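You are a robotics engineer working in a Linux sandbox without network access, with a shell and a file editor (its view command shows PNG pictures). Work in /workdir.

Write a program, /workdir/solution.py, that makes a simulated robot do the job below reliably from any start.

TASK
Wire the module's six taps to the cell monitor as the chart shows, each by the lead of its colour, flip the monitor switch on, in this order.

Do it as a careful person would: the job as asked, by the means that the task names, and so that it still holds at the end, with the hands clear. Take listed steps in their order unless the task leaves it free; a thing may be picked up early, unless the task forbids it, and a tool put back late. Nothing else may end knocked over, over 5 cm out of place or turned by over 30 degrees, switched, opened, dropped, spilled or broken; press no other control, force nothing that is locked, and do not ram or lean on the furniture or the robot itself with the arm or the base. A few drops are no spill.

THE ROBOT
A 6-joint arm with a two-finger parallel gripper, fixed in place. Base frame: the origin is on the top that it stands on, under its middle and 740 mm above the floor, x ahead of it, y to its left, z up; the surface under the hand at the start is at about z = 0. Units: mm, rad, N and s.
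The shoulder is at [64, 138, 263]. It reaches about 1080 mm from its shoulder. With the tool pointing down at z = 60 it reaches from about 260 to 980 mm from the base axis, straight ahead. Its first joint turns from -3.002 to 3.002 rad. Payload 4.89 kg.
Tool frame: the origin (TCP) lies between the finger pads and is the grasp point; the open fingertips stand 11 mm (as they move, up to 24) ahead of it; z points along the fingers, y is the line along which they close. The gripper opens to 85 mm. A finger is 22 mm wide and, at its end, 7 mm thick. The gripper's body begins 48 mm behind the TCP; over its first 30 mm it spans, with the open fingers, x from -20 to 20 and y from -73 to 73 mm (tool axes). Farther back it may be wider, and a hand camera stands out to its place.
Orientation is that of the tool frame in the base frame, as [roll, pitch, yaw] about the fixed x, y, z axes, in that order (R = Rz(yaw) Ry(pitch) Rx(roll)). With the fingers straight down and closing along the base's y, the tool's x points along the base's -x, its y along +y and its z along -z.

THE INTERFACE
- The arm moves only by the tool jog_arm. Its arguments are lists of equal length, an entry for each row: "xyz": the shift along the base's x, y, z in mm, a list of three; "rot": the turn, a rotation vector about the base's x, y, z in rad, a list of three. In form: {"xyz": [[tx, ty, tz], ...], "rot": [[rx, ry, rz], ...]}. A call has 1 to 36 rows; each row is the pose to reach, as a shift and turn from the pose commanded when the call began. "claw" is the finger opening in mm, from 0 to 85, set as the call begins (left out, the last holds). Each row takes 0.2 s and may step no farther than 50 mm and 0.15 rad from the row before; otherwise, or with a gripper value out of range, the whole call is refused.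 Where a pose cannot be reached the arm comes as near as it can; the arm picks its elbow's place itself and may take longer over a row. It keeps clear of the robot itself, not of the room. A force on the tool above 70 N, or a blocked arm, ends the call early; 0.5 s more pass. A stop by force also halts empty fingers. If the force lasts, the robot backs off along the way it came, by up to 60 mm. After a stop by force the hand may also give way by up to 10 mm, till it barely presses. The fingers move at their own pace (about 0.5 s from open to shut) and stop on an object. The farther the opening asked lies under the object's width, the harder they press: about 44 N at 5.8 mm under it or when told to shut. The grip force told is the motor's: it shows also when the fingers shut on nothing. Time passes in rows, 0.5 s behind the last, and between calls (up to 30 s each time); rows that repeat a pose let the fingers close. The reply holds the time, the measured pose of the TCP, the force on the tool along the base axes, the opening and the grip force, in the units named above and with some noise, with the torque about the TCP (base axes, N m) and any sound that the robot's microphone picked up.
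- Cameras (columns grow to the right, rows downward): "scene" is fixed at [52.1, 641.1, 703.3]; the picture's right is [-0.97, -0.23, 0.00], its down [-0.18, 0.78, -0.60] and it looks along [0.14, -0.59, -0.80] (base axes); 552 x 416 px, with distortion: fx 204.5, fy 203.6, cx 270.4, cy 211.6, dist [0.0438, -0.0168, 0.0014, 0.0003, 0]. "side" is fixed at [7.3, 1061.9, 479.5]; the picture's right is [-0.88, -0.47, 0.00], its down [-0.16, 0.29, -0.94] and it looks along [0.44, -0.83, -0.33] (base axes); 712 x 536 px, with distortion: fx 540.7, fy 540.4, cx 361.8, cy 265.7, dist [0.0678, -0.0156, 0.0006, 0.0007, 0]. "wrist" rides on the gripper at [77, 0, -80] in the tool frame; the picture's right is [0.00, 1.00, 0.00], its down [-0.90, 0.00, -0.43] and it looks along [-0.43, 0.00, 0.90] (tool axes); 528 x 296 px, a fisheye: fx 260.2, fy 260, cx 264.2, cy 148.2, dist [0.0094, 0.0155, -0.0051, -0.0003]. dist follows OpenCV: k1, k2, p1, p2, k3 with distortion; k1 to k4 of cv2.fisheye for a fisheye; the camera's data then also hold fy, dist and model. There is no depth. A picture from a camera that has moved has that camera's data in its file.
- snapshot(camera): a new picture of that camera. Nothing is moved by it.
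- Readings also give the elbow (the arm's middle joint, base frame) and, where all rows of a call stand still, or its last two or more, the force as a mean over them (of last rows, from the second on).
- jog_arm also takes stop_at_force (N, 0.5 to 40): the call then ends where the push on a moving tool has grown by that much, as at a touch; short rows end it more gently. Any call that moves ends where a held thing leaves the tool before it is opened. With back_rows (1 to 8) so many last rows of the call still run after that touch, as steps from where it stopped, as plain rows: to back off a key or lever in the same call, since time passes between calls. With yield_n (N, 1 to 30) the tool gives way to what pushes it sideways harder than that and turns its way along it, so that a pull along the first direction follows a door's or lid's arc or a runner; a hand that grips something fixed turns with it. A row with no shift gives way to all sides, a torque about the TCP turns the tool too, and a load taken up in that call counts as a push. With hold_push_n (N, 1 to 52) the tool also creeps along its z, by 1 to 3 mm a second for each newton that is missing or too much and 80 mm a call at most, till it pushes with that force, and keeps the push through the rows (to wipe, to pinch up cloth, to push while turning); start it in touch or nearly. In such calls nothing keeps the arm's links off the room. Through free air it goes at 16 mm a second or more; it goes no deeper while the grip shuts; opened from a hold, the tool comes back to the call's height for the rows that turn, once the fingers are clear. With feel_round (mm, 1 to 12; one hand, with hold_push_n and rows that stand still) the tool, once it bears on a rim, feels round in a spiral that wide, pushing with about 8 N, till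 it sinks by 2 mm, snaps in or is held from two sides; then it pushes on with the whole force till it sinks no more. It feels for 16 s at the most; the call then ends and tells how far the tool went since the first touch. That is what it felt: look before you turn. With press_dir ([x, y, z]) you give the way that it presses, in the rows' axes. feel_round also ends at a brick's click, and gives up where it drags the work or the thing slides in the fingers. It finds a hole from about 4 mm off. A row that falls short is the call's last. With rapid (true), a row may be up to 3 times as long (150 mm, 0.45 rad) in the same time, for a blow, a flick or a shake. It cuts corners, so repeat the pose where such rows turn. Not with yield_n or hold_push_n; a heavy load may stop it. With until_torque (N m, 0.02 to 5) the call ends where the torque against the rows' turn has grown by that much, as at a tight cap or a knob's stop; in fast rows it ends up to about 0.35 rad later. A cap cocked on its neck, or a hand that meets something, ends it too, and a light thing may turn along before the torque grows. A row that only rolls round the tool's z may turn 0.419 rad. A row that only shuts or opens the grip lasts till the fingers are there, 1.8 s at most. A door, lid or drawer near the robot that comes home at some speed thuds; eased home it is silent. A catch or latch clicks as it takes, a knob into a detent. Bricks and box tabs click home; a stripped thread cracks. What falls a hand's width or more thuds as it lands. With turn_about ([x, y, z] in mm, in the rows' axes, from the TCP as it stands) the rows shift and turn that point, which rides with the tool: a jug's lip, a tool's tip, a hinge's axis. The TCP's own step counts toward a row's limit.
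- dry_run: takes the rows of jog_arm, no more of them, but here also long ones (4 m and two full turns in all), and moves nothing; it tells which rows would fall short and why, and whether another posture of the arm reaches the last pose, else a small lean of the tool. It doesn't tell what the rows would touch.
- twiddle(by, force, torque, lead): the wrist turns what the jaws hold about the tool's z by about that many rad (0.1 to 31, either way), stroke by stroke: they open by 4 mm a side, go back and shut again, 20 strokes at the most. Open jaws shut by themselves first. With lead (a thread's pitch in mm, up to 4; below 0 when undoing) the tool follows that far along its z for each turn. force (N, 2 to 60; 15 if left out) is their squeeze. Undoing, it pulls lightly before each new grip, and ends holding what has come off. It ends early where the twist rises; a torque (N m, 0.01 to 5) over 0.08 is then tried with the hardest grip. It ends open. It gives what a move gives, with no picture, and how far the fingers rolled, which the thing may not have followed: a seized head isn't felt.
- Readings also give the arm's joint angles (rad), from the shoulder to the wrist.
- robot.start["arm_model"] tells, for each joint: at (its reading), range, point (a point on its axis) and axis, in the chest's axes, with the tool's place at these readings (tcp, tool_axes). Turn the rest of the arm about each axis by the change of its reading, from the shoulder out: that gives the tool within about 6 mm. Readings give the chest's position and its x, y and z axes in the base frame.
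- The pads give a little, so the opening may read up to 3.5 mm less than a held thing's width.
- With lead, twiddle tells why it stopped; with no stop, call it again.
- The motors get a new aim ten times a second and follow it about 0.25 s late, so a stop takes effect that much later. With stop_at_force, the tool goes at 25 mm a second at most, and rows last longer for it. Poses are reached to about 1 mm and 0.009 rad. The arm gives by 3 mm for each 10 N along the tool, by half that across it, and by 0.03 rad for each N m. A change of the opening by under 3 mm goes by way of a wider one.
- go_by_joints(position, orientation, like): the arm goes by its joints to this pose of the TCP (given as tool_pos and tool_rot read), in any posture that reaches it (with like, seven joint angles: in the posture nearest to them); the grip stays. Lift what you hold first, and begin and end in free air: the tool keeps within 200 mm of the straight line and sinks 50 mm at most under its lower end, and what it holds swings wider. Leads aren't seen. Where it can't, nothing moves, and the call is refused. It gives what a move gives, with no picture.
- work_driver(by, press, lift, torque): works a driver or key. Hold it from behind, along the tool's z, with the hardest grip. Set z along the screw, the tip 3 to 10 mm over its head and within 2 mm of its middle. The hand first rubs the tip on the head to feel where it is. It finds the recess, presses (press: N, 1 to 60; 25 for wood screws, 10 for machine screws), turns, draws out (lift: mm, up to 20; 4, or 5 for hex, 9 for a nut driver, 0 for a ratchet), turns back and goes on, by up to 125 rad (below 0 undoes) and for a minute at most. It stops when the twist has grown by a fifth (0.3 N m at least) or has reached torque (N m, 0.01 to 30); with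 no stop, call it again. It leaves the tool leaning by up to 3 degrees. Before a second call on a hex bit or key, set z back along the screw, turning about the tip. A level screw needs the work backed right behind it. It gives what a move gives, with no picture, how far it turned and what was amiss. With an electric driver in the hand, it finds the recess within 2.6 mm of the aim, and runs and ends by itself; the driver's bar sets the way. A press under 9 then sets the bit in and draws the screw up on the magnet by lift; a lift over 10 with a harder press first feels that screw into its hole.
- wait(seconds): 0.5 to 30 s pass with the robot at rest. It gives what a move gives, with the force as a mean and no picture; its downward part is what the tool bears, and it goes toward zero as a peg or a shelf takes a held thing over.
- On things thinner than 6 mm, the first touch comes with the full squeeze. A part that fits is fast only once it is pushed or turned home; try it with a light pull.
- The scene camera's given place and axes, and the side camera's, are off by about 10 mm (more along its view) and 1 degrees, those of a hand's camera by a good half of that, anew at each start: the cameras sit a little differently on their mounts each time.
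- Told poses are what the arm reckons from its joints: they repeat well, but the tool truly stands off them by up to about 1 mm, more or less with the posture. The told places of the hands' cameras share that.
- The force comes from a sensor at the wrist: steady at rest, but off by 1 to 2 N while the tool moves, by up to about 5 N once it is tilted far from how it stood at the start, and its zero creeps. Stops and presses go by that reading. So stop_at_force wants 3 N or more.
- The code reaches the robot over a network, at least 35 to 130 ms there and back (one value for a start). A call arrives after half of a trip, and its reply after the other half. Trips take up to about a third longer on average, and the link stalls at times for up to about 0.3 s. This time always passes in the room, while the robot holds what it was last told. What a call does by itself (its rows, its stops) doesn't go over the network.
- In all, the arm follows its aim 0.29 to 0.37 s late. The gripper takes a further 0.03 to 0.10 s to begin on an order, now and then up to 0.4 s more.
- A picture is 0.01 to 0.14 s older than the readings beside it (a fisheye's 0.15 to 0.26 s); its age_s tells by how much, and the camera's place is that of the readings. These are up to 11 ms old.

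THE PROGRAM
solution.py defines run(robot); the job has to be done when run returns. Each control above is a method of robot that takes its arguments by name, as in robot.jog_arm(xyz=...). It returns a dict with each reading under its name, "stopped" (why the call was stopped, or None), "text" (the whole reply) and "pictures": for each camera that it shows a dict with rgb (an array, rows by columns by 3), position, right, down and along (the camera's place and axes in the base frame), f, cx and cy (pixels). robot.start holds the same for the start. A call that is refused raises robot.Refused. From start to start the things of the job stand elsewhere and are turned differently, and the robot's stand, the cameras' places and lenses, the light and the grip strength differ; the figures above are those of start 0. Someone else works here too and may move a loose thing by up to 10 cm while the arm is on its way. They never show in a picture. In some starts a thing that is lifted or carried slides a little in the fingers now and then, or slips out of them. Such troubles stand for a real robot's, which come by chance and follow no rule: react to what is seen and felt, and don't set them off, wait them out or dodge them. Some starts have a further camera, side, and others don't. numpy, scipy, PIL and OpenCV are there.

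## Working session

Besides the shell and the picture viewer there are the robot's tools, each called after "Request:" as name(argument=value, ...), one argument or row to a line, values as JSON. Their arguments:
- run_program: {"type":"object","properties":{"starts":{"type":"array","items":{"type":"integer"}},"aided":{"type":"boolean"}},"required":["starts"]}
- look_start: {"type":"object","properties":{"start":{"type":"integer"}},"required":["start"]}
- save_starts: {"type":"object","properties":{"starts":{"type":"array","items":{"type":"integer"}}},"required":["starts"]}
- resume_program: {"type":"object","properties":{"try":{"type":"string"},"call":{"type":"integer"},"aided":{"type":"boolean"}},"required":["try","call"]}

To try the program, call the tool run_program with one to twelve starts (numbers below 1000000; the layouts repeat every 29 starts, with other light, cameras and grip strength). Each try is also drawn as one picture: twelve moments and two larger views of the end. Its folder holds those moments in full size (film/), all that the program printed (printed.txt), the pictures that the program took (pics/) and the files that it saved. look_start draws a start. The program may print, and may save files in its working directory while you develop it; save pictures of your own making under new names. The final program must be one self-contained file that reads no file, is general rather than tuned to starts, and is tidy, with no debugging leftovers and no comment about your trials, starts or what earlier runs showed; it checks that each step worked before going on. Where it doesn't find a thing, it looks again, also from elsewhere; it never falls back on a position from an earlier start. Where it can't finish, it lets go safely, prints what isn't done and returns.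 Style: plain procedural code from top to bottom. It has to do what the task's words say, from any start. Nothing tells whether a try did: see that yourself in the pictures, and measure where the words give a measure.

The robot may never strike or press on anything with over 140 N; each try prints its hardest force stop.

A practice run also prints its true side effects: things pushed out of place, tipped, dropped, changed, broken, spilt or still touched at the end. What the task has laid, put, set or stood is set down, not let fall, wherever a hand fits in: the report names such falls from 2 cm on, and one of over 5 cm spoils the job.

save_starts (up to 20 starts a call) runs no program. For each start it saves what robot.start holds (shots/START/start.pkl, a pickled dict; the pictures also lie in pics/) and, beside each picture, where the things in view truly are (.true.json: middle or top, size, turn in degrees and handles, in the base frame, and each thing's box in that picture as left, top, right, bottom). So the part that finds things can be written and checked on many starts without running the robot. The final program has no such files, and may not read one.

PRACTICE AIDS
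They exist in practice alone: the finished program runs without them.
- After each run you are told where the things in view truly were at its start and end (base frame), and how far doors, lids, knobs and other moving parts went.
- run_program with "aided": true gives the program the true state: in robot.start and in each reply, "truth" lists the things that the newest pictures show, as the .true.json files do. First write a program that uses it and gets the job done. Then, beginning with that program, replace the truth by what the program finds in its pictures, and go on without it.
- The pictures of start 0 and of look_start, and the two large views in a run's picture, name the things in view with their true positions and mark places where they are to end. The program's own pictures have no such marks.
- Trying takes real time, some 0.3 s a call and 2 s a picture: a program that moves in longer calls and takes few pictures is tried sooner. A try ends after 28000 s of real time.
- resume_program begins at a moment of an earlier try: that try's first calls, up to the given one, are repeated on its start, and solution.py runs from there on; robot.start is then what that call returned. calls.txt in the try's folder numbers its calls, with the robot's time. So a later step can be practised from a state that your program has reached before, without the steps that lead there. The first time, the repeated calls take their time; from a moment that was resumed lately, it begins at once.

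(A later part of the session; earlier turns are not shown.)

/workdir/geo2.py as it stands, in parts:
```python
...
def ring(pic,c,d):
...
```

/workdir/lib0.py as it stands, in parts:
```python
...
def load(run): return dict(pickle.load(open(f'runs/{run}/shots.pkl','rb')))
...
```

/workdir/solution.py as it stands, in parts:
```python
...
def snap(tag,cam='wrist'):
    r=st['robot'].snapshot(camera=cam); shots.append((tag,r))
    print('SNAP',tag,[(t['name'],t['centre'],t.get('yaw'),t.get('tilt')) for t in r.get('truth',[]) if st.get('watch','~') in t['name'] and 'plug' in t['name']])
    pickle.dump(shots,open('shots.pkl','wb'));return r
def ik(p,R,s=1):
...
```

```bash
mkdir -p /workdir/src && cd /workdir/src && cat > p1_head.py <<'EOF'
"""Wire the module's six taps to the cell monitor, then turn the monitor's switch on.

A pose is [x, y, z, yaw, pitch, roll]: the TCP in the base frame, the heading of a plug between
the fingers, the hand's lean back toward its camera, and its roll about that plug.
A frame is [x, y, z, yaw]: for a panel, the middle of its socket row and the way into it; for a
plug, the place where its pin leaves its body and the way that the pin points.
"""
from itertools import product
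from types import SimpleNamespace

import cv2
import numpy as np
from scipy.optimize import least_squares
from scipy.spatial.transform import Rotation

# The chart: lead n joins tap Tn to input Cn. Seen from the front, the taps stand in this order.
COLOURS = ("black", "brown", "red", "orange", "yellow", "green")
TAP_ORDER = (0, 2, 4, 1, 3, 5)

# Sizes of the parts, in mm.
SOCKET_Y = 85.0 - 34.0 * np.arange(6)
SOCKET_Z = 50.0
RING_RADIUS = {"monitor": 12.0, "module": 10.0}
MODULE_Y = 250.0
MONITOR_TOP, MODULE_TOP, KNOB_TOP = 125.0, 108.0, 152.0
KNOB = np.array([39.5, -55.0])
KNOB_OFF, KNOB_ON = np.radians(33.0), np.radians(-35.0)
BODY, PIN, CONE, RADIUS = 26.0, 14.0, 10.0, 6.0
TIP = 24.5
CAMERA = np.array([77.0, 0.0, -80.0])
SHOULDER = np.array([60.0, 0.0, 263.0])
MAST = np.array([-85.0, -170.0])

# Solids as [x from, x to, y from, y to, z from, z to].
STAND = [-120, 152, -210, 130, 70, 98]
MONITOR = [[0, 168, -110, 110, 0, MONITOR_TOP], [24, 55, -70, -40, MONITOR_TOP, 134]]
MODULE = [[0, 23, -105, 105, 0, 88], [23, 180, -92, 92, 0, 120]]
BASE_PLATE = [-8, 190, -122, 368, 0, 12]
CHART_AND_BIN = [[130, 300, -520, -130, 0, 290], [-120, 130, -640, -450, 0, 110]]
HAND = [[-14.5, 14.5, -32, 32, -20, -10], [-15.5, 15.5, -42, 42, -30, -20],
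        [-17.5, 17.5, -54, 54, -48, -30], [-19.5, 19.5, -65, 65, -103, -48],
        [-34, 34, -34, 34, -240, -103], [-53, -20, -16, 16, -121, -83], [66, 100, -14, 14, -120, -80]]


class Unfinished(Exception):
    """A step that could not be done."""


# ---------------------------------------------------------------- geometry

def unit(angle):
    """Level unit vectors with these headings."""
    return np.stack([np.cos(angle), np.sin(angle), np.zeros_like(angle)], -1)


def spin(angle):
    return Rotation.from_euler("z", angle).as_matrix()


def wrap(angle):
    return (angle + np.pi) % (2 * np.pi) - np.pi


def dot(a, b):
    return np.sum(a * b, -1)


def place(frame, x, y, z=0.0):
    """Base coordinates of points given along a frame's axes, with z as their height."""
    local = np.stack(np.broadcast_arrays(x, y, z), -1)
    return local @ spin(frame[3]).T + [frame[0], frame[1], 0.0]


def local(frame, points):
    """The reverse of place."""
    return (points - np.array([frame[0], frame[1], 0.0])) @ spin(frame[3])


def axes(poses):
    """The tool's axes, as columns, at these poses."""
    angles = poses[..., [3, 5, 4]] * [1, 1, -1]
    matrix = Rotation.from_euler("ZXY", angles.reshape(-1, 3)).as_matrix()
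    return matrix.reshape(poses.shape[:-1] + (3, 3)) * [-1, 1, -1]


def poses_with(points, held_at, yaw, pitch, roll):
    """The poses that bring the tool's point held_at onto these points."""
    angles = np.stack(np.broadcast_arrays(yaw, pitch, roll), -1).astype(float)
    poses = np.concatenate([np.zeros_like(angles), angles], -1)
    poses[..., :3] = points - dot(axes(poses), np.asarray(held_at, float)[..., None, :])
    return poses


def shifted(poses, by):
    return poses + np.r_[by, 0.0, 0.0, 0.0]


def grid(*values):
    """Every combination of these values, as one flat array for each."""
    return [part.ravel() for part in np.meshgrid(*values, indexing="ij")]


def solid(limits, frame=(0.0, 0.0, 0.0, 0.0)):
    """A box in a frame, as its middle, axes and half sizes."""
    limits = np.reshape(limits, (3, 2)).astype(float)
    return place(frame, *limits.mean(1)), spin(frame[3]), np.diff(limits)[:, 0] / 2


def hand_parts(opening):
    pad, finger = opening / 2 + 7, opening / 2 + 13.5
    return [[-11, 11, -pad, pad, 0, TIP], [-12, 12, -finger, finger, -10, TIP - 3]] + HAND


def clearance(poses, parts, solids):
    """For each pose, the least gap between the hand's parts and the solids, by separating axes."""
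    limits = np.reshape(parts, (-1, 3, 2))
    halves = np.diff(limits)[..., 0] / 2
    tool = axes(poses)
    middles = poses[:, None, :3] + limits.mean(2) @ tool.transpose(0, 2, 1)
    gaps = np.full(len(poses), np.inf)
    for middle, frame, half in solids:
        own = (frame.T @ tool).transpose(0, 2, 1)
        fixed = np.broadcast_to(np.eye(3), own.shape)
        crossed = np.cross(own[:, :, None], fixed[:, None]).reshape(-1, 9, 3)
        crossed /= np.maximum(np.linalg.norm(crossed, axis=-1, keepdims=True), 1e-4)
        ways = np.concatenate([own, fixed, crossed], 1).transpose(0, 2, 1)
        apart = abs((middles - middle) @ frame @ ways) - halves @ abs(own @ ways) - (half @ abs(ways))[:, None]
        gaps = np.minimum(gaps, apart.max(2).min(1))
    return gaps


def to_segment(points, start, end):
    span = end - start
    share = np.clip(dot(points - start, span) / (dot(span, span) + 1e-9), 0, 1)
    return np.linalg.norm(points - start - share[:, None] * span, axis=-1)


def slack(poses):
    """For each pose, about how many mm the arm has to spare before it meets itself or a joint's end."""
    tool = axes(poses)
    wrist = poses[:, :3] - 242 * tool[:, :, 2] - SHOULDER
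    radius = np.maximum(np.hypot(wrist[:, 0], wrist[:, 1]), 135)
    first = np.arctan2(wrist[:, 1], wrist[:, 0]) - np.arcsin(134 / radius)
    ahead, aside = unit(first), unit(first + np.pi / 2)
    link = np.cross(aside, tool[:, :, 2])
    link /= np.linalg.norm(link, axis=-1, keepdims=True)
    out, up = dot(wrist + 100 * link, ahead), wrist[:, 2] + 100 * link[:, 2]
    span = np.hypot(out, up)
    bend = np.arccos(np.clip((span ** 2 - 425 ** 2 - 392 ** 2) / (2 * 425 * 392), -1, 1))
    second = np.arctan2(out, up) - np.arctan2(392 * np.sin(bend), 425 + 392 * np.cos(bend))
    last = np.arctan2(dot(tool[:, :, 0], np.cross(tool[:, :, 2], link)), dot(tool[:, :, 0], link))
    last = first - poses[:, 3] + wrap(last - first + poses[:, 3])
    root = SHOULDER + 138 * aside
    elbow = root + 425 * (np.sin(second)[:, None] * ahead + np.cos(second)[:, None] * [0, 0, 1])
    mast = np.broadcast_to(MAST, (len(poses), 2))
    return np.min([span - np.interp(up, [75, 100, 150], [150, 152, 158]), 800 - span, out - 60,
                   200 * (3.02 - abs(last)), 200 * (first + 1.84),
                   to_segment(mast, elbow[:, :2], (elbow - 131 * aside)[:, :2]) - 112,
                   to_segment(poses[:, :3] + tool @ CAMERA, root, elbow) - 115,
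                   to_segment(poses[:, :3] - 142 * tool[:, :, 2], root, elbow) - 200,
                   clearance(poses, hand_parts(24), [solid(STAND)]) - 12], 0)


def bench_solids(job):
    """The module, the monitor and what else stands on the bench."""
    monitor, module = job.panels["monitor"], job.panels["module"]
    bar = np.r_[place(monitor, *KNOB), monitor[3] + KNOB_OFF]
    return ([solid(box, monitor) for box in MONITOR + [BASE_PLATE] + CHART_AND_BIN]
            + [solid(box, module) for box in MODULE] + [solid([-18, 18, -6, 6, MONITOR_TOP, KNOB_TOP + 1], bar)])


def plug_solid(frame):
    return solid([-BODY - CONE, 0, -RADIUS, RADIUS, frame[2] - RADIUS, frame[2] + RADIUS], frame)


def socket_frame(job, socket):
    """The frame of a plug that is home in this socket, a pair of a panel's name and a lead's number."""
    name, lead = socket
    panel = job.panels[name]
    column = lead if name == "monitor" else TAP_ORDER.index(lead)
    return np.r_[place(panel, 0.0, SOCKET_Y[column], panel[2]), panel[3]]


def obstacles(job):
    if not job.panels:
        return []
    return bench_solids(job) + [plug_solid(socket_frame(job, socket)) for socket in job.seated]


EOF
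cat > p2_move.py <<'EOF'
# ---------------------------------------------------------------- motion

def measured(job, reply):
    """The pose that a reply tells, with its yaw counted on from the commanded one."""
    tool = Rotation.from_euler("xyz", reply["tool_rot"]).as_matrix() * [-1, 1, -1]
    yaw, roll, pitch = Rotation.from_matrix(tool).as_euler("ZXY")
    return np.r_[reply["tool_pos"], job.pose[3] + wrap(yaw - job.pose[3]), -pitch, roll]


def rows_through(start, stops, step):
    """Poses at most a step apart from the start through the stops, with a rest at each stop."""
    rows = []
    for stop in stops:
        change = stop - start
        count = int(np.ceil(max(np.linalg.norm(change[:3]) / step, np.linalg.norm(change[3:]) / 0.12)))
        if count:
            rows += [start + change * (k + 1) / count for k in range(count)] + [stop]
        start = stop
    return np.array(rows or [start])


def as_jog(start, rows):
    """Rows as shifts and turns from the start."""
    turns = Rotation.from_matrix(axes(rows) @ axes(start).T).as_rotvec()
    for k in range(1, len(turns)):
        other = turns[k] * (1 - 2 * np.pi / (np.linalg.norm(turns[k]) + 1e-9))
        if np.linalg.norm(other - turns[k - 1]) < np.linalg.norm(turns[k] - turns[k - 1]):
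            turns[k] = other
    return {"xyz": (rows[:, :3] - start[:3]).tolist(), "rot": turns.tolist()}


def move(job, *stops, step=40.0, rest=1, **options):
    """Go straight through the stops. The last reply is returned; job.arrived tells how it ended."""
    rows = rows_through(job.pose, stops, step)
    rows = np.vstack([rows] + [rows[-1:]] * (rest - 1))
    while len(rows):
        too_far = np.flatnonzero(np.linalg.norm(rows[:, 3:] - job.pose[3:], axis=1) > 2.4)
        count = min(36, len(rows), *too_far[:1])
        reply = job.robot.jog_arm(**as_jog(job.pose, rows[:count]), **options)
        job.pose, rows = rows[count - 1], rows[count:]
        job.arrived = not reply["stopped"] and "out of reach" not in reply["text"]
        if not job.arrived or "hold_push_n" in options:
            job.pose = measured(job, reply)
            break
    job.reading = reply
    return reply


def grip(job, opening):
    """Set the fingers and return the gap that they come to."""
    job.opening = max(opening, 12)
    return move(job, job.pose, rest=4, claw=opening)["finger_gap"]


def within_reach(job, stops):
    """Ask the arm whether it can pass through these stops."""
    rows = rows_through(job.pose, stops, 60.0)
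    rows = rows[np.unique(np.linspace(0, len(rows) - 1, 36).round().astype(int))]
    try:
        return "short" not in job.robot.dry_run(**as_jog(job.pose, rows))["text"]
    except job.robot.Refused:
        return False


def routes(job, goal):
    """Ways to the goal, lowest first: up, across and down."""
    start = job.pose
    ends = np.array([start, goal])
    around = ends[:, :2] - SHOULDER[:2]
    bearings, radii = np.arctan2(around[:, 1], around[:, 0]), np.linalg.norm(around, axis=1)
    shares = np.array([0.25, 0.5, 0.75])[:, None]
    between = start + shares * (goal - start)
    across = [between]
    if job.panels:
        lane = local(job.panels["monitor"], between[:, :3])
        across.append(np.c_[place(job.panels["monitor"], -45.0, lane[:, 1]), between[:, 3:]])
    for least in (300, 400, 500):
        radius = np.maximum(radii[0] + shares * (radii[1] - radii[0]), least)
        arc = SHOULDER + radius * unit(bearings[0] + shares[:, 0] * (bearings[1] - bearings[0]))
        across.append(np.c_[arc, between[:, 3:]])
    for height, middle in product((70, 110, 150, 190, 230, 330), across):
        stops = np.vstack([start, middle, goal])
        stops[:, 2] = np.linspace(*np.maximum(ends[:, 2], height), 5)
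        if height >= 110 or np.linalg.norm(goal[:2] - start[:2]) < 100:
            yield [stops[0], stops[-1], goal] if middle is between else [*stops, goal]


def travel(job, goal, then=(), load=(), step=40.0):
    """Take the first clear route to the goal from which the poses 'then' can be reached as well."""
    parts, solids = hand_parts(job.opening) + list(load), obstacles(job)
    ends = np.array([job.pose, goal])
    least_gap = min(12.0, clearance(ends, parts, solids).min() - 0.5)
    least_slack = min(2.0, slack(ends).min() - 0.5)
    asked = 0
    for stops in routes(job, goal):
        rows = rows_through(job.pose, stops, 12.0)
        if slack(rows).min() < least_slack or clearance(rows, parts, solids).min() < least_gap:
            continue
        if within_reach(job, stops + list(then)):
            move(job, *stops, step=step, rest=2)
            return job.arrived
        asked += 1
        if asked == 5:
            break
    return False


EOF
cat > p3_see.py <<'EOF'
# ---------------------------------------------------------------- pictures

def snapshot(job):
    return job.robot.snapshot(camera="wrist")["pictures"]["wrist"]


def camera(picture, mount):
    """The camera's place and axes, corrected by the shift and turn of its mount."""
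    frame = np.array([picture["right"], picture["down"], picture["along"]]).T
    return picture["position"] + frame @ mount[:3], frame @ Rotation.from_rotvec(mount[3:]).as_matrix()


def project(picture, mount, points):
    """Pixels of these points; those behind the camera come to lie far outside the picture."""
    position, frame = camera(picture, mount)
    x, y, z = np.moveaxis((points - position) @ frame, -1, 0)
    k, r = picture.get("dist", np.zeros(5)), np.hypot(x, y) + 1e-9
    angle = np.arctan2(r, z)
    if picture.get("model") == "fisheye":
        scale = angle * np.polyval([k[3], k[2], k[1], k[0], 1], angle ** 2) / r
        u, v = x * scale, y * scale
    else:
        x, y = x / np.maximum(z, 1), y / np.maximum(z, 1)
        square = x * x + y * y
        scale = np.polyval([k[4], k[1], k[0], 1], square)
        u = x * scale + 2 * k[2] * x * y + k[3] * (square + 2 * x * x)
        v = y * scale + k[2] * (square + 2 * y * y) + 2 * k[3] * x * y
    pixels = np.stack([picture["cx"] + picture["f"] * u, picture["cy"] + picture.get("fy", picture["f"]) * v], -1)
    return np.where(angle[..., None] < 1.1, pixels, -1e4)


def sample(image, pixels, border=np.nan):
    """An image's values at a two-dimensional array of pixels."""
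    pixels = pixels.astype(np.float32)
    return cv2.remap(image.astype(np.float32), pixels[..., 0], pixels[..., 1], cv2.INTER_LINEAR,
                     borderValue=(border,) * 3)


def hidden(job, eye, points):
    """Which points lie behind or inside the things on the bench or the robot's stand."""
    result = np.zeros(np.broadcast_shapes(np.shape(eye), points.shape)[:-1], bool)
    for middle, frame, half in bench_solids(job) + [solid(STAND)]:
        start, way = (eye - middle) @ frame, (points - eye) @ frame + 1e-9
        near, far = (-start - np.sign(way) * half) / way, (-start + np.sign(way) * half) / way
        result |= (near.max(-1) < np.minimum(far.min(-1), 1)) & (far.min(-1) > 0)
    return result


def go_to_view(job, target, yaw, distance, tries=4):
    """Bring the hand's camera over the target, heading as near to this yaw as the arm allows."""
    turn, pitch, roll, farther = grid(np.radians(np.arange(-180, 181, 15)), np.radians([0, -15, 15, -30, 30]),
                                      np.radians([0, -12, 12, -25, 25]), [0, 50, 110])
    sight = CAMERA + (distance + farther)[:, None] * [-0.17, 0.0, 0.985]
    poses = poses_with(target, sight, yaw + turn, pitch, roll)
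    cost = 0.5 * abs(turn) + 3 * abs(pitch) + 3 * abs(roll) + farther / 100
    good = (slack(poses) > 5) & (poses[:, 2] > 75)
    good &= ~hidden(job, poses[:, :3] + axes(poses) @ CAMERA, target + [0, 0, 6])
    poses, cost = poses[good], cost[good]
    poses = poses[np.argsort(cost)]
    poses = poses[clearance(poses, hand_parts(job.opening), obstacles(job)) > 15]
    return any(travel(job, pose) for pose in poses[:3 * tries:3])


EOF
cat > p4_fixture.py <<'EOF'
# ---------------------------------------------------------------- finding the sockets

def painted(x, y, ground, patches):
    """A pattern on a 4 mm grid over these spans, with x along its rows."""
    xs, ys = np.meshgrid(np.arange(*x), np.arange(*y), indexing="ij")
    image = np.full(xs.shape + (3,), ground, np.float32)
    for x0, x1, y0, y1, colour in patches:
        image[(xs >= x0) & (xs < x1) & (ys >= y0) & (ys < y1)] = colour
    return cv2.GaussianBlur(cv2.resize(image, None, fx=0.25, fy=0.25, interpolation=cv2.INTER_AREA), (0, 0), 0.8)


def find_tops(picture):
    """Match the tops of the monitor and the module; return the match and the monitor's frame."""
    dark, copper, blue = (30, 30, 35), (225, 140, 85), (105, 145, 205)
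    vents = [(105, 155, y - 2.5, y + 2.5, dark) for y in 73 - 12 * np.arange(8)]
    lid = painted((12, 160), (-96, 96), 220, vents + [(25, 56, -70, -40, dark)])
    cells = painted((36, 176), (-72, 72), (110, 115, 135), [
        (40, 60, -65, 65, copper), (153, 173, -65, 65, copper), (90, 122, -65, 65, blue),
        (72, 89, -72, 72, dark), (124, 141, -72, 72, dark)])
    span = np.arange(-898.0, 900.0, 4.0)
    x, y = np.meshgrid(span, span, indexing="ij")
    planes = [sample(picture["rgb"], project(picture, np.zeros(6), np.dstack([x, y, x * 0 + z])), 128)
              for z in (MONITOR_TOP, MODULE_TOP)]
    grain = np.random.default_rng(0).normal(0, 3, planes[0].shape).astype(np.float32)

    def match(yaw):
        scores = []
        for plane, pattern, corner in zip(planes, (lid, cells), ((12, -96), (36, MODULE_Y - 72))):
            points = place((0, 0, 0, yaw), x[225:] + corner[0], y[225:] + corner[1])
            turned = sample(plane, (points[..., 1::-1] - span[0]) / 4, 128) + grain[225:]
            scores.append(cv2.matchTemplate(turned, pattern, cv2.TM_CCOEFF_NORMED)[:180, :400])
        total = (scores[0] + scores[1]) / 2
        row, column = np.unravel_index(total.argmax(), total.shape)
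        return total.max(), np.r_[place((0, 0, 0, yaw), span[225 + row] - 2, span[column] - 2, SOCKET_Z), yaw]

    rough = max(map(match, np.radians(np.arange(-120, 121, 4))), key=lambda found: found[0])
    return max(map(match, rough[1][3] + np.radians(np.arange(-3, 4))), key=lambda found: found[0])


def ring_centre(picture, mount, panel, y, z, radius):
    """The pixel of a socket, from the rim of the disc round it, or None where that isn't plain."""
    angles = np.arange(48) * np.pi / 24
    rays, radii, each = np.c_[np.cos(angles), np.sin(angles)], np.arange(-4, 4, 0.25) + radius, np.arange(48)
    centre = np.array([y, z], float)
    for _ in range(3):
        spots = centre + rays[:, None] * radii[:, None]
        values = sample(picture["rgb"], project(picture, mount, place(panel, 0.0, spots[..., 0], spots[..., 1])))
        contrast = np.median(values[:, :4], (0, 1)) - np.median(values[:, -4:], (0, 1))
        if not np.isfinite(values).all() or np.linalg.norm(contrast) < 15:
            return None
        fall = -np.gradient(cv2.GaussianBlur(values @ contrast, (5, 1), 1.5), axis=1)
        peak = fall[:, 1:-1].argmax(1) + 1
        before, at, after = fall[each, peak - 1], fall[each, peak], fall[each, peak + 1]
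        rim = radii[peak] + 0.25 * np.clip((before - after) / (2 * (before - 2 * at + after) - 1e-9), -1, 1)
        terms, weight = np.c_[rays, np.ones(48)], np.ones(48)
        for _ in range(5):
            fit = np.linalg.lstsq(terms * weight[:, None], rim * weight, rcond=None)[0]
            miss = rim - terms @ fit
            weight = 1 / (1 + (miss / 0.5) ** 2)
        centre += fit[:2]
    if np.mean(abs(miss) < 0.9) < 0.75 or abs(fit[2] - radius) > 1.5:
        return None
    return project(picture, mount, place(panel, 0.0, *centre))


def find_rings(picture, mount, name, panel, search):
    """Columns and pixels of a panel's sockets, looked for up to 'search' mm from where they should be."""
    radius = RING_RADIUS[name]
    y, z = np.meshgrid(np.arange(-140.0, 141.0), np.arange(-60.0, 61.0) + panel[2])
    face = sample(picture["rgb"], project(picture, mount, place(panel, 0.0, y, z)), 0)
    distance = np.hypot(*np.mgrid[-16:17, -16:17])
    disc, around = (distance > 3) & (distance < radius - 1), abs(distance - radius - 2.5) < 1.5
    discs = np.linalg.norm(cv2.filter2D(face, -1, disc / disc.sum() - around / around.sum()), axis=2)
    nearby = cv2.dilate(discs, np.ones((9, 7)))
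    columns = (140 + SOCKET_Y).astype(int)
    row_score = sum(np.sqrt(nearby[60 - search:61 + search, c - search:c + search + 1]) for c in columns)
    up, along = np.array(np.unravel_index(row_score.argmax(), row_score.shape)) - search
    found = []
    for index, column in enumerate(columns + along):
        window = np.s_[54 + up:67 + up, column - 5:column + 6]
        best = discs[window].argmax()
        pixel = ring_centre(picture, mount, panel, y[window].flat[best], z[window].flat[best], radius)
        if pixel is not None:
            found.append((index, pixel))
    return found if len(found) >= 3 else []


def fit_sockets(job, sightings):
    """Fit the panels and the camera's mount to the sockets seen; return each sighting's miss in pixels."""
    names = list(job.panels)
    start = np.r_[job.mount, np.concatenate([job.panels[name] for name in names])]
    prior = np.r_[np.zeros(6), start[6:]]
    prior[8::4] = SOCKET_Z
    spread = np.r_[[6.0] * 3, [0.012] * 3, [30.0, 30.0, 0.7, 0.1] * 2]

    def misses(values):
        panels = dict(zip(names, values[6:].reshape(2, 4)))
        return [project(picture, values[:6], place(panels[name], 0.0, SOCKET_Y[columns], panels[name][2])) - pixels
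                for picture, name, columns, pixels in sightings]

    fit = least_squares(lambda values: np.r_[np.concatenate(misses(values)).ravel(), 0.3 * (values - prior) / spread],
                        start, loss="soft_l1", f_scale=0.4, x_scale=spread).x
    job.mount, job.panels = fit[:6], dict(zip(names, fit[6:].reshape(2, 4)))
    return [np.median(np.linalg.norm(miss, axis=1)) for miss in misses(fit)]


def measure_sockets(job):
    """Look at both panels from several sides; tell whether their sockets were found and agree."""
    views = [("monitor", 0, 195, 0, 0), ("module", 0, 175, 0, 0), ("module", 40, 140, -35, 0),
             ("module", -20, 150, 20, 18), ("monitor", 60, 175, -30, -18), ("monitor", 0, 150, 0, 0),
             ("monitor", -20, 190, 35, 0)]
    sightings, misses = [], []
    for name, y, z, turn, roll in views:
        panel = job.panels[name]
        x = np.arange(-30.0, 41.0, 10.0)
        poses = np.c_[place(panel, x, y, z), np.tile([panel[3] + np.radians(turn), 0, np.radians(roll)], (len(x), 1))]
        poses = poses[(slack(poses) > 5) & (clearance(poses, hand_parts(job.opening), obstacles(job)) > 8)]
        if not any(travel(job, pose) for pose in poses[:2]):
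            continue
        picture = snapshot(job)
        known = any(sighting[1] == name for sighting in sightings)
        rings = find_rings(picture, job.mount, name, panel, 14 if known else 28)
        if len(rings) >= (3 if known else 6):
            sightings.append((picture, name, [ring[0] for ring in rings], np.array([ring[1] for ring in rings])))
            misses = fit_sockets(job, sightings)
    agreeing = [sighting[1] for sighting, miss in zip(sightings, misses) if miss < 0.7]
    return len(agreeing) >= 5 and all(agreeing.count(name) >= 2 for name in job.panels)


def locate_sockets(job):
    """Find the monitor and the module from afar, then from above, then socket by socket."""
    fixed = [find_tops(picture) for name, picture in job.robot.start["pictures"].items() if name != "wrist"]
    middles = [place(frame, 60.0, 120.0) - SHOULDER for score, frame in fixed if score > 0.5]
    for bearing in [np.arctan2(middle[1], middle[0]) for middle in middles[:1]] + [0.0, -0.8, 0.8, -0.4, 0.4]:
        job.panels, job.mount = {}, np.zeros(6)
        if not travel(job, np.r_[SHOULDER[:2] + 380 * unit(bearing)[:2], 380, bearing, 0, 0]):
            continue
        score, monitor = find_tops(snapshot(job))
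        if score > 0.5:
            job.panels = {"monitor": monitor, "module": np.r_[place(monitor, 0.0, MODULE_Y, SOCKET_Z), monitor[3]]}
            if measure_sockets(job):
                return
            move(job, np.r_[job.pose[:2], 230, job.pose[3:]])
    raise Unfinished("the sockets were not found")


EOF
cd /workdir && cat src/p1_head.py src/p2_move.py src/p3_see.py src/p4_fixture.py > core.py && python3 - <<'EOF'
import core as c,pickle,numpy as np,time
from lib0 import load
np.set_printoptions(suppress=True,precision=2,linewidth=200)
t=time.time()
for s in range(29):
    d=pickle.load(open(f'shots/{s}/start.pkl','rb'))
    out=[]
    for k in ('scene','side'):
        if k in d['pictures']:
            sc,f=c.find_tops(d['pictures'][k]);out.append(f'{k} {sc:.2f} {f[:2]} {np.degrees(f[3]):.0f}')
    try:
        for k,v in load(f'012_start{s}').items():
            sc,f=c.find_tops(v['pictures']['wrist']);out.append(f'{sc:.2f} {f[:2].round()} {np.degrees(f[3]):.0f}')
    except FileNotFoundError: pass
    print(s,' | '.join(out))
print(time.time()-t)
EOF
```

```text
0 scene 0.77 [372.57 -29.5 ] 1 | side 0.68 [364. -36.] 0
1 scene 0.83 [ 275.04 -198.88] -44 | side 0.67 [ 272.46 -213.07] -44 | 0.80 [ 275. -199.] -44 | 0.81 [ 281. -199.] -44 | 0.42 [ 282. -195.] -42
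2 scene 0.79 [355.53  30.21] 1 | side 0.69 [332.  68.] 0 | 0.81 [337.  46.] -1 | 0.47 [341.  54.] -1 | 0.82 [341.  42.] -1
3 scene 0.82 [415.78  87.68] 45 | side 0.71 [418.61  62.23] 45 | 0.52 [412.  51.] 43 | 0.52 [409.  54.] 43 | 0.52 [409.  54.] 43
4 scene 0.83 [ 299.29 -556.43] -3 | side 0.82 [ 306.46 -549.43] -1 | 0.45 [ 297. -555.] -2 | 0.43 [ 243. -563.] -14 | 0.40 [518.  50.] 88
5 scene 0.82 [ 293.73 -189.  ] -46 | side 0.68 [ 271.53 -220.62] -45 | 0.78 [ 274. -206.] -45 | 0.84 [ 274. -203.] -46 | 0.43 [ 285. -183.] -47
6 scene 0.82 [ 265.87 -175.36] -45 | side 0.72 [ 274.94 -193.22] -44 | 0.80 [ 266. -198.] -45 | 0.85 [ 263. -201.] -45 | 0.44 [ 280. -184.] -45
7 scene 0.74 [348.94 178.12] 1 | side 0.70 [338.95 166.11] -1 | 0.80 [340. 156.] 0 | 0.36 [ 266. -865.] -8 | 0.82 [335. 150.] -1
8 scene 0.81 [ 251.01 -187.07] -47 | side 0.69 [ 240.42 -212.13] -45 | 0.74 [ 260. -192.] -45 | 0.85 [ 257. -190.] -45 | 0.41 [ 269. -184.] -45
9 scene 0.84 [ 276.47 -205.67] -46 | side 0.68 [ 285.7  -239.08] -43
10 scene 0.70 [ 272.42 -182.94] -43 | side 0.80 [ 247.28 -192.31] -43
11 scene 0.79 [344. 152.] 0 | side 0.68 [336. 168.] 0 | 0.80 [348. 152.] 0 | 0.42 [ 287. -876.] -3 | 0.82 [347. 158.] -1
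12 scene 0.74 [ 276.86 -183.05] -46 | side 0.65 [ 302.64 -149.91] -45
13 scene 0.81 [357.64 138.26] 1 | side 0.70 [349.5  146.12] 1 | 0.77 [335. 150.] -1 | 0.35 [ 371. -237.] -121 | 0.80 [335. 150.] -1
14 scene 0.87 [ 253.27 -184.99] -42 | side 0.70 [ 271.11 -201.05] -42
15 scene 0.84 [ 275.76 -207.74] -47 | side 0.69 [ 264.45 -207.35] -47
16 scene 0.83 [ 251.73 -183.85] -45 | side 0.72 [ 254.56 -192.33] -45
17 scene 0.79 [ 334.52 -545.92] -1 | side 0.83 [ 318.53 -545.64] -1 | 0.69 [ 327. -546.] -1 | 0.67 [ 327. -546.] -1 | 0.67 [ 327. -546.] -1
18 scene 0.82 [ 229.35 -240.08] -47 | side 0.68 [ 231.93 -260.22] -45 | 0.75 [ 236. -250.] -44 | 0.85 [ 235. -240.] -45 | 0.41 [ 249. -254.] -43
19 scene 0.86 [ 248.9  -197.99] -45 | side 0.68 [ 274.36 -246.07] -45
20 scene 0.83 [ 282.12 -205.77] -46 | side 0.73 [ 279.34 -202.9 ] -46
21 scene 0.80 [ 275.14 -204.53] -44 | side 0.67 [ 242.29 -267.34] -44
22 scene 0.84 [ 271.53 -209.3 ] -45 | side 0.67 [ 291.33 -189.5 ] -45
23 scene 0.84 [ 220.62 -248.9 ] -45 | side 0.68 [ 248.9  -226.27] -45
24 scene 0.79 [357.55  85.77] -1 | side 0.67 [332.  56.] 0
25 scene 0.84 [ 254.14 -188.31] -46 | side 0.56 [ 258.07 -199.17] -44
26 scene 0.83 [ 274.36 -189.5 ] -45 | side 0.68 [ 288.37 -171.94] -46
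27 scene 0.85 [332. 144.] 0 | side 0.68 [340. 180.] 0
28 scene 0.77 [ 273.98 -185.83] -46 | side 0.67 [ 267.2  -235.79] -44
181.6962592601776
```

```bash
cd /workdir && python3 - <<'EOF'
s=open('src/p4_fixture.py').read()
s=s.replace("if score > 0.5]","if score > 0.6]").replace("if score > 0.5:","if score > 0.6:")
open('src/p4_fixture.py','w').write(s)
EOF
cat > src/dev_tools.py <<'EOF'

# ================= development only =================
import pickle, time, traceback
np.set_printoptions(suppress=True, precision=2, linewidth=220)
LOG = open('log.txt', 'w'); DEV = SimpleNamespace(shots=[], calls=0, t=0, truth=None, job=None)
def log(*a):
    print(f'[{DEV.calls} {DEV.t:.0f}s]', *a, file=LOG, flush=True)
class Spy:
    def __init__(self, robot): self.r = robot; self.start = robot.start; self.Refused = robot.Refused
    def __getattr__(self, name):
        def call(**kw):
            r = getattr(self.r, name)(**kw); DEV.calls += 1; DEV.t = r.get('time_s', DEV.t)
            if name == 'snapshot':
                DEV.truth = r.get('truth'); j = DEV.job
                DEV.shots.append(dict(call=DEV.calls, pic=r['pictures'].get('wrist'), truth=DEV.truth, pose=j.pose.copy(), mount=j.mount.copy(), panels=dict(j.panels), opening=j.opening, seated=list(j.seated), tag=getattr(DEV,'tag',None)))
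            if name == 'dry_run' and 'short' in r['text']: log('DRY', r['text'][r['text'].find('('):][:90])
            if name == 'jog_arm':
                odd = [l[:100] for l in r['text'].split('\n') if l.startswith(('heard', 'out of reach'))]
                if r['stopped'] and 'as much as was asked' not in r['stopped']: odd.append(r['stopped'][:90])
                if odd: log('   ', odd)
            return r
        return call
def dump(): pickle.dump(DEV.shots, open('shots.pkl', 'wb'))
EOF
cat > src/t1.py <<'EOF'
def run(robot):
    robot = Spy(robot)
    joints = robot.start["joint angles"]
    job = SimpleNamespace(robot=robot, panels={}, seated=[], mount=np.zeros(6), opening=85, pose=np.r_[0, 0, 0, joints[0] - joints[6], 0, 0])
    job.pose = measured(job, robot.start); DEV.job = job
    global fit_sockets
    old = fit_sockets
    def fit_sockets(job, s):
        m = old(job, s); log(s[-1][1], s[-1][2], np.array(m), job.mount*[1,1,1,1e3,1e3,1e3], job.panels['monitor']*[1,1,1,57.3], job.panels['module']*[1,1,1,57.3]); return m
    try:
        locate_sockets(job)
        mon = job.panels['monitor']
        log('rel', local(mon, job.panels['module'][:3]), np.degrees(job.panels['module'][3]-mon[3]))
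        grip(job, 20)
        for x, y, turn, d in ((-30, 440, 0, 270), (-80, 430, -1.57, 150), (20, 430, -1.57, 150), (-30, -190, 0, 270), (-80, -180, 1.57, 150), (20, -180, 1.57, 150)):
            ok = go_to_view(job, place(mon, x, y, 10.), mon[3] + turn, d); log('view', x, y, ok, job.pose)
            DEV.tag = (x, y); snapshot(job)
    except Exception: log(traceback.format_exc())
    dump()
EOF
cat src/p1_head.py src/p2_move.py src/p3_see.py src/p4_fixture.py src/dev_tools.py src/t1.py > solution.py
```

```text
(no output)
```

Request:
run_program(
  starts=[0,3,5,7,17,18],
  aided=true,
)

```text
start 0: the program ran to its end; ended at 51 s after 43 calls; force stops 0; side effects: none; picture: runs/014_start0/film.png
truly, at the start (base frame, mm): black lead middle [240.0, 561.0, 10.0]; black plug middle [220.0, 424.0, 14.0], turned -180.0 degrees; black plug middle [260.0, 424.0, 14.0], turned 180.0 degrees; brown lead middle [384.0, 561.0, 10.0]; brown plug middle [364.0, 424.0, 14.0], turned -180.0 degrees; brown plug middle [404.0, 424.0, 14.0], turned 180.0 degrees; red lead middle [312.0, 561.0, 10.0]; red plug middle [292.0, 424.0, 14.0], turned -180.0 degrees; red plug middle [332.0, 424.0, 14.0], turned 180.0 degrees; orange lead middle [312.0, -311.0, 10.0]; orange plug middle [292.0, -174.0, 14.0], turned 0.0 degrees; orange plug middle [332.0, -174.0, 14.0], turned 0.0 degrees; yellow lead middle [240.0, -311.0, 10.0]; yellow plug middle [220.0, -174.0, 14.0], turned 0.0 degrees; yellow plug middle [260.0, -174.0, 14.0], turned 0.0 degrees; green lead middle [384.0, -311.0, 10.0]
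truly, at the end (base frame, mm): black lead middle [240.0, 561.0, 10.0]; black plug middle [220.0, 424.0, 14.0], turned -180.0 degrees; black plug middle [260.0, 424.0, 14.0], turned 180.0 degrees; brown lead middle [384.0, 561.0, 10.0]; brown plug middle [364.0, 424.0, 14.0], turned -180.0 degrees; brown plug middle [404.0, 424.0, 14.0], turned 180.0 degrees; red lead middle [312.0, 561.0, 10.0]; red plug middle [292.0, 424.0, 14.0], turned -180.0 degrees; red plug middle [332.0, 424.0, 14.0], turned 180.0 degrees; orange lead middle [312.0, -311.0, 10.0]; orange plug middle [292.0, -174.0, 14.0], turned 0.0 degrees; orange plug middle [332.0, -174.0, 14.0], turned 0.0 degrees; yellow lead middle [240.0, -311.0, 10.0]; yellow plug middle [220.0, -174.0, 14.0], turned 0.0 degrees; yellow plug middle [260.0, -174.0, 14.0], turned 0.0 degrees; green lead middle [384.0, -311.0, 10.0]

start 3: the program ran to its end; ended at 113 s after 94 calls; force stops 0; side effects: none; picture: runs/014_start3/film.png
truly, at the start (base frame, mm): black lead middle [-73.0, 381.0, 10.0]; black plug middle [18.0, 277.0, 14.0], turned -130.0 degrees; black plug middle [44.0, 307.0, 14.0], turned -130.0 degrees; brown lead middle [20.0, 491.0, 10.0]; brown plug middle [112.0, 386.0, 14.0], turned -130.0 degrees; brown plug middle [138.0, 417.0, 14.0], turned -130.0 degrees; red lead middle [-26.0, 436.0, 10.0]; red plug middle [65.0, 332.0, 14.0], turned -130.0 degrees; red plug middle [91.0, 362.0, 14.0], turned -130.0 degrees; orange lead middle [617.0, -176.0, 10.0]; orange plug middle [506.0, -93.0, 14.0], turned 45.0 degrees; orange plug middle [535.0, -65.0, 14.0], turned 45.0 degrees; yellow lead middle [566.0, -227.0, 10.0]; yellow plug middle [455.0, -144.0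, 14.0], turned 45.0 degrees; yellow plug middle [484.0, -116.0, 14.0], turned 45.0 degrees; green lead middle [668.0, -125.0, 10.0]
truly, at the end (base frame, mm): black lead middle [-73.0, 381.0, 10.0]; black plug middle [18.0, 277.0, 14.0], turned -130.0 degrees; black plug middle [44.0, 307.0, 14.0], turned -130.0 degrees; brown lead middle [20.0, 491.0, 10.0]; brown plug middle [112.0, 386.0, 14.0], turned -130.0 degrees; brown plug middle [138.0, 417.0, 14.0], turned -130.0 degrees; red lead middle [-26.0, 436.0, 10.0]; red plug middle [65.0, 332.0, 14.0], turned -130.0 degrees; red plug middle [91.0, 362.0, 14.0], turned -130.0 degrees; orange lead middle [617.0, -176.0, 10.0]; orange plug middle [506.0, -93.0, 14.0], turned 45.0 degrees; orange plug middle [535.0, -65.0, 14.0], turned 45.0 degrees; yellow lead middle [566.0, -227.0, 10.0]; yellow plug middle [455.0, -144.0, 14.0], turned 45.0 degrees; yellow plug middle [484.0, -116.0, 14.0], turned 45.0 degrees; green lead middle [668.0, -125.0, 10.0]

start 5: the program ran to its end; ended at 53 s after 43 calls; force stops 0; side effects: none; picture: runs/014_start5/film.png
truly, at the start (base frame, mm): black lead middle [585.0, 278.0, 10.0]; black plug middle [482.0, 186.0, 14.0], turned 140.0 degrees; black plug middle [513.0, 160.0, 14.0], turned 140.0 degrees; brown lead middle [696.0, 186.0, 10.0]; brown plug middle [593.0, 94.0, 14.0], turned 140.0 degrees; brown plug middle [623.0, 68.0, 14.0], turned 140.0 degrees; red lead middle [640.0, 232.0, 10.0]; red plug middle [537.0, 140.0, 14.0], turned 140.0 degrees; red plug middle [568.0, 114.0, 14.0], turned 140.0 degrees; orange lead middle [36.0, -405.0, 10.0]; orange plug middle [119.0, -294.0, 14.0], turned -45.0 degrees; orange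 plug middle [147.0, -322.0, 14.0], turned -45.0 degrees; yellow lead middle [-15.0, -354.0, 10.0]; yellow plug middle [68.0, -243.0, 14.0], turned -45.0 degrees; yellow plug middle [96.0, -272.0, 14.0], turned -45.0 degrees; green lead middle [87.0, -456.0, 10.0]
truly, at the end (base frame, mm): black lead middle [585.0, 278.0, 10.0]; black plug middle [482.0, 186.0, 14.0], turned 140.0 degrees; black plug middle [513.0, 160.0, 14.0], turned 140.0 degrees; brown lead middle [696.0, 186.0, 10.0]; brown plug middle [593.0, 94.0, 14.0], turned 140.0 degrees; brown plug middle [623.0, 68.0, 14.0], turned 140.0 degrees; red lead middle [640.0, 232.0, 10.0]; red plug middle [537.0, 140.0, 14.0], turned 140.0 degrees; red plug middle [568.0, 114.0, 14.0], turned 140.0 degrees; orange lead middle [36.0, -405.0, 10.0]; orange plug middle [119.0, -294.0, 14.0], turned -45.0 degrees; orange plug middle [147.0, -322.0, 14.0], turned -45.0 degrees; yellow lead middle [-15.0, -354.0, 10.0]; yellow plug middle [68.0, -243.0, 14.0], turned -45.0 degrees; yellow plug middle [96.0, -272.0, 14.0], turned -45.0 degrees; green lead middle [87.0, -456.0, 10.0]

start 7: the program ran to its end; ended at 54 s after 43 calls; force stops 0; side effects: none; picture: runs/014_start7/film.png
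truly, at the start (base frame, mm): black lead middle [224.0, 710.0, 10.0]; black plug middle [207.0, 573.0, 14.0], turned -179.0 degrees; black plug middle [247.0, 574.0, 14.0], turned -179.0 degrees; brown lead middle [368.0, 714.0, 10.0]; brown plug middle [351.0, 576.0, 14.0], turned -179.0 degrees; brown plug middle [391.0, 577.0, 14.0], turned -179.0 degrees; red lead middle [296.0, 712.0, 10.0]; red plug middle [279.0, 575.0, 14.0], turned -179.0 degrees; red plug middle [319.0, 576.0, 14.0], turned -179.0 degrees; orange lead middle [312.0, -161.0, 10.0]; orange plug middle [292.0, -24.0, 14.0], turned 0.0 degrees; orange plug middle [332.0, -24.0, 14.0], turned 0.0 degrees; yellow lead middle [240.0, -161.0, 10.0]; yellow plug middle [220.0, -24.0, 14.0], turned 0.0 degrees; yellow plug middle [260.0, -24.0, 14.0], turned 0.0 degrees; green lead middle [384.0, -161.0, 10.0]
truly, at the end (base frame, mm): black lead middle [224.0, 710.0, 10.0]; black plug middle [207.0, 573.0, 14.0], turned -179.0 degrees; black plug middle [247.0, 574.0, 14.0], turned -179.0 degrees; brown lead middle [368.0, 714.0, 10.0]; brown plug middle [351.0, 576.0, 14.0], turned -179.0 degrees; brown plug middle [391.0, 577.0, 14.0], turned -179.0 degrees; red lead middle [296.0, 712.0, 10.0]; red plug middle [279.0, 575.0, 14.0], turned -179.0 degrees; red plug middle [319.0, 576.0, 14.0], turned -179.0 degrees; orange lead middle [312.0, -161.0, 10.0]; orange plug middle [292.0, -24.0, 14.0], turned 0.0 degrees; orange plug middle [332.0, -24.0, 14.0], turned 0.0 degrees; yellow lead middle [240.0, -161.0, 10.0]; yellow plug middle [220.0, -24.0, 14.0], turned 0.0 degrees; yellow plug middle [260.0, -24.0, 14.0], turned 0.0 degrees; green lead middle [384.0, -161.0, 10.0]

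start 17: the program ran to its end; ended at 54 s after 43 calls; force stops 0; side effects: none; picture: runs/014_start17/film.png
truly, at the start (base frame, mm): black lead middle [231.0, 13.0, 10.0]; black plug middle [218.0, -125.0, 14.0], turned -177.0 degrees; black plug middle [258.0, -123.0, 14.0], turned -177.0 degrees; brown lead middle [375.0, 20.0, 10.0]; brown plug middle [362.0, -118.0, 14.0], turned -177.0 degrees; brown plug middle [402.0, -116.0, 14.0], turned -177.0 degrees; red lead middle [303.0, 16.0, 10.0]; red plug middle [290.0, -122.0, 14.0], turned -177.0 degrees; red plug middle [330.0, -120.0, 14.0], turned -177.0 degrees; orange lead middle [312.0, -861.0, 10.0]; orange plug middle [292.0, -724.0, 14.0], turned 0.0 degrees; orange plug middle [332.0, -724.0, 14.0], turned 0.0 degrees; yellow lead middle [240.0, -861.0, 10.0]; yellow plug middle [220.0, -724.0, 14.0], turned 0.0 degrees; yellow plug middle [260.0, -724.0, 14.0], turned 0.0 degrees; green lead middle [384.0, -861.0, 10.0]
truly, at the end (base frame, mm): black lead middle [231.0, 13.0, 10.0]; black plug middle [218.0, -125.0, 14.0], turned -177.0 degrees; black plug middle [258.0, -123.0, 14.0], turned -177.0 degrees; brown lead middle [375.0, 20.0, 10.0]; brown plug middle [362.0, -118.0, 14.0], turned -177.0 degrees; brown plug middle [402.0, -116.0, 14.0], turned -177.0 degrees; red lead middle [303.0, 16.0, 10.0]; red plug middle [290.0, -122.0, 14.0], turned -177.0 degrees; red plug middle [330.0, -120.0, 14.0], turned -177.0 degrees; orange lead middle [312.0, -861.0, 10.0]; orange plug middle [292.0, -724.0, 14.0], turned 0.0 degrees; orange plug middle [332.0, -724.0, 14.0], turned 0.0 degrees; yellow lead middle [240.0, -861.0, 10.0]; yellow plug middle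 [220.0, -724.0, 14.0], turned 0.0 degrees; yellow plug middle [260.0, -724.0, 14.0], turned 0.0 degrees; green lead middle [384.0, -861.0, 10.0]

start 18: the program ran to its end; ended at 56 s after 43 calls; force stops 0; side effects: none; picture: runs/014_start18/film.png
truly, at the start (base frame, mm): black lead middle [567.0, 227.0, 10.0]; black plug middle [455.0, 144.0, 14.0], turned 135.0 degrees; black plug middle [484.0, 116.0, 14.0], turned 135.0 degrees; brown lead middle [668.0, 125.0, 10.0]; brown plug middle [557.0, 43.0, 14.0], turned 135.0 degrees; brown plug middle [586.0, 14.0, 14.0], turned 135.0 degrees; red lead middle [618.0, 176.0, 10.0]; red plug middle [506.0, 93.0, 14.0], turned 135.0 degrees; red plug middle [535.0, 65.0, 14.0], turned 135.0 degrees; orange lead middle [1.0, -440.0, 10.0]; orange plug middle [83.0, -330.0, 14.0], turned -45.0 degrees; orange plug middle [112.0, -358.0, 14.0], turned -45.0 degrees; yellow lead middle [-50.0, -389.0, 10.0]; yellow plug middle [32.0, -279.0, 14.0], turned -45.0 degrees; yellow plug middle [61.0, -307.0, 14.0], turned -45.0 degrees; green lead middle [51.0, -491.0, 10.0]
truly, at the end (base frame, mm): black lead middle [567.0, 227.0, 10.0]; black plug middle [455.0, 144.0, 14.0], turned 135.0 degrees; black plug middle [484.0, 116.0, 14.0], turned 135.0 degrees; brown lead middle [668.0, 125.0, 10.0]; brown plug middle [557.0, 43.0, 14.0], turned 135.0 degrees; brown plug middle [586.0, 14.0, 14.0], turned 135.0 degrees; red lead middle [618.0, 176.0, 10.0]; red plug middle [506.0, 93.0, 14.0], turned 135.0 degrees; red plug middle [535.0, 65.0, 14.0], turned 135.0 degrees; orange lead middle [1.0, -440.0, 10.0]; orange plug middle [83.0, -330.0, 14.0], turned -45.0 degrees; orange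 plug middle [112.0, -358.0, 14.0], turned -45.0 degrees; yellow lead middle [-50.0, -389.0, 10.0]; yellow plug middle [32.0, -279.0, 14.0], turned -45.0 degrees; yellow plug middle [61.0, -307.0, 14.0], turned -45.0 degrees; green lead middle [51.0, -491.0, 10.0]
```

```bash
cd /workdir && for s in 0 3 5 7 17 18; do echo == $s; if [ $s = 0 ]; then cat runs/014_start$s/log.txt; else grep -v "^\[.*\] mo" runs/014_start$s/log.txt;  grep "^\[.*\] mo" runs/014_start$s/log.txt | tail -1; fi | sed 's/  */ /g'; done
```

```text
== 0
[6 11s] monitor [0, 1, 2, 3, 4, 5] [0.08] [-0.22 -0.5 1.54 0.43 1.8 0.71] [342.99 -4.44 50.02 0.1 ] [343.86 240.04 50. 1. ]
[9 13s] module [0, 1, 2, 3, 4, 5] [0.09 0.04] [-0.25 -0.68 1.27 0.34 1.69 0.69] [342.75 -4.5 50.14 0.1 ] [345.52 246.61 49.88 0.15]
[12 16s] module [0, 1, 2, 3, 4] [0.08 0.08 0.13] [ 2.76 -2.98 1.18 -7.8 3.1 -0.57] [342.38 -1.14 50.09 0.18] [344.95 249.97 49.94 0.16]
[15 19s] module [0, 1, 2, 3, 4, 5] [0.1 0.12 0.11 0.1 ] [ 4.85 -3.94 1.56 -11.72 -2.07 8.84] [342.53 -0.3 49.86 -0.42] [345.05 250.69 49.79 -0.41]
[18 22s] monitor [0, 1, 2] [0.13 0.1 0.16 0.08 0.26] [ 4.83 -3.7 1.6 -10.85 -1.34 10.55] [342.6 -0.03 49.62 -0.48] [345.06 250.8 49.82 -0.52]
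[21 25s] monitor [0, 1, 2, 3, 4, 5] [0.17 0.12 0.18 0.1 0.22 0.11] [ 4.19 -3.96 1.62 -11.5 1.51 9.97] [342.51 0.13 49.65 -0.42] [344.96 250.82 49.74 -0.49]
[24 28s] monitor [0, 1, 2, 3, 4, 5] [0.14 0.14 0.18 0.11 0.21 0.1 0.08] [ 4.27 -3.89 1.57 -11.32 1.52 10.14] [342.57 0.21 49.65 -0.43] [344.98 250.88 49.8 -0.5 ]
[24 28s] rel [ 0.51 250.69 49.8 ] -0.06502855777631533
[27 34s] view -30 440 True [347. 440.19 195.95 -0.01 0. 0. ]
[30 38s] view -80 430 True [265.48 379.3 77.75 -1.58 0. 0. ]
[33 40s] view 20 430 True [365.54 387.04 127. -1.58 0. 0. ]
[36 45s] view -30 -190 True [ 342.23 -189.8 195.95 -0.01 0. 0. ]
[39 47s] view -80 -180 True [ 306.02 -153.81 77.75 0.52 0. 0. ]
[42 50s] view 20 -180 True [ 361.47 -147.73 88.77 1.56 0.26 0. ]
== 3
[94 113s] Traceback (most recent call last):
 File "solution.py", line 539, in run
 locate_sockets(job)
 ~~~~~~~~~~~~~~^^^^^
 File "solution.py", line 503, in locate_sockets
 raise Unfinished("the sockets were not found")
<run_path>.Unfinished: the sockets were not found

[93 112s] monitor [1, 2, 3, 5] [0.1 0.14] [ 1.4 2.43 -2.52 -3.37 -3.48 -2.35] [416.1 63.71 49.96 44.19] [237.63 243.38 50. 44. ]
== 5
[24 30s] rel [ -0.44 249.88 50.08] -0.00013310718810659143
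[27 36s] view -30 440 True [586.58 106.3 195.95 -0.8 0. 0. ]
[30 40s] view -80 430 True [485.95 121.31 77.75 -2.37 0. 0. ]
[33 42s] view 20 430 True [561.9 55.72 127. -2.37 0. 0. ]
[36 47s] view -30 -190 True [ 135.91 -333.93 195.95 -0.8 0. 0. ]
[39 50s] view -80 -180 True [ 130.67 -295.23 77.75 -0.54 0. 0. ]
[42 53s] view 20 -180 True [ 179.33 -317.97 88.77 0.77 0.26 0. ]
[24 30s] monitor [2, 3, 4, 5] [0.21 0.09 0.05 0.07 0.1 0.09 0.19] [-4.72 0.96 -2.71 9.29 10.02 1.95] [ 271.06 -200.37 50.15 -45.68] [449.51 -25.45 50.08 -45.68]
== 7
[24 30s] rel [ 1.87 250.06 49.97] -0.023861733922793917
[27 36s] view -30 440 True [337.92 588.35 195.95 0.01 0. 0. ]
[30 40s] view -80 430 True [257.26 526.33 77.75 -1.56 0. 0. ]
[33 43s] view 20 430 True [357.19 535.47 127. -1.56 0. 0. ]
[36 48s] view -30 -190 True [341.97 -41.64 195.95 0.01 0. 0. ]
[39 52s] view -80 -180 True [287.48 14.09 76.27 1.31 0. 0.21]
[42 54s] view 20 -180 True [360.62 0.69 88.77 1.58 0.26 0. ]
[24 30s] monitor [0, 1, 2, 3, 4, 5] [0.21 0.08 0.07 0.07 0.14 0.08 0.15] [ -3.12 -0.3 4.01 -4.64 -5.75 -14.78] [339.65 148.35 49.95 0.37] [339.91 398.42 49.97 0.34]
== 17
[24 32s] rel [ 1.24 249.81 49.76] -0.03725750103427299
[27 38s] view -30 440 True [ 329.19 -110.52 195.95 -0.02 0. 0. ]
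[30 41s] view -80 430 True [ 258.13 -160.5 127. -1.33 0. 0. ]
[33 43s] view 20 430 True [ 346.95 -163.93 127. -1.59 0. 0. ]
[36 48s] view -30 -190 True [ 315.34 -740.37 195.95 -0.02 0. 0. ]
[39 52s] view -80 -180 True [ 248.94 -679.16 77.75 1.29 0. 0. ]
[42 54s] view 20 -180 True [ 335.19 -698.59 88.77 1.55 0.26 0. ]
[24 32s] monitor [0, 1, 2, 3, 4, 5] [0.42 0.12 0.13 0.13 0.11 0.26 0.23] [-6.02 -1.34 -0.52 1.69 -0.18 -4.3 ] [ 318.41 -550.39 50.09 -1.26] [ 325.14 -300.67 49.76 -1.3 ]
== 18
[24 31s] rel [ -1.93 250.81 49.85] -0.060789852828747014
[27 37s] view -30 440 True [554.36 68.85 195.95 -0.79 0. 0. ]
[30 42s] view -80 430 True [453.65 83.33 77.75 -2.36 0. 0. ]
[33 44s] view 20 430 True [529.95 18.14 127. -2.36 0. 0. ]
[36 49s] view -30 -190 True [ 106.02 -373.75 195.95 -0.79 0. 0. ]
[39 54s] view -80 -180 True [ 107.9 -295.83 76.27 0.52 0. 0.21]
[42 56s] view 20 -180 True [ 149.36 -357.56 88.77 0.78 0.26 0. ]
[24 31s] monitor [0, 1, 2, 3, 4, 5] [0.27 0.1 0.14 0.12 0.5 0.22 0.27] [ 2.2 -0.83 3.43 -13.61 0.57 9.22] [ 240.46 -239.49 49.39 -45.37] [417.6 -61.91 49.85 -45.43]
```

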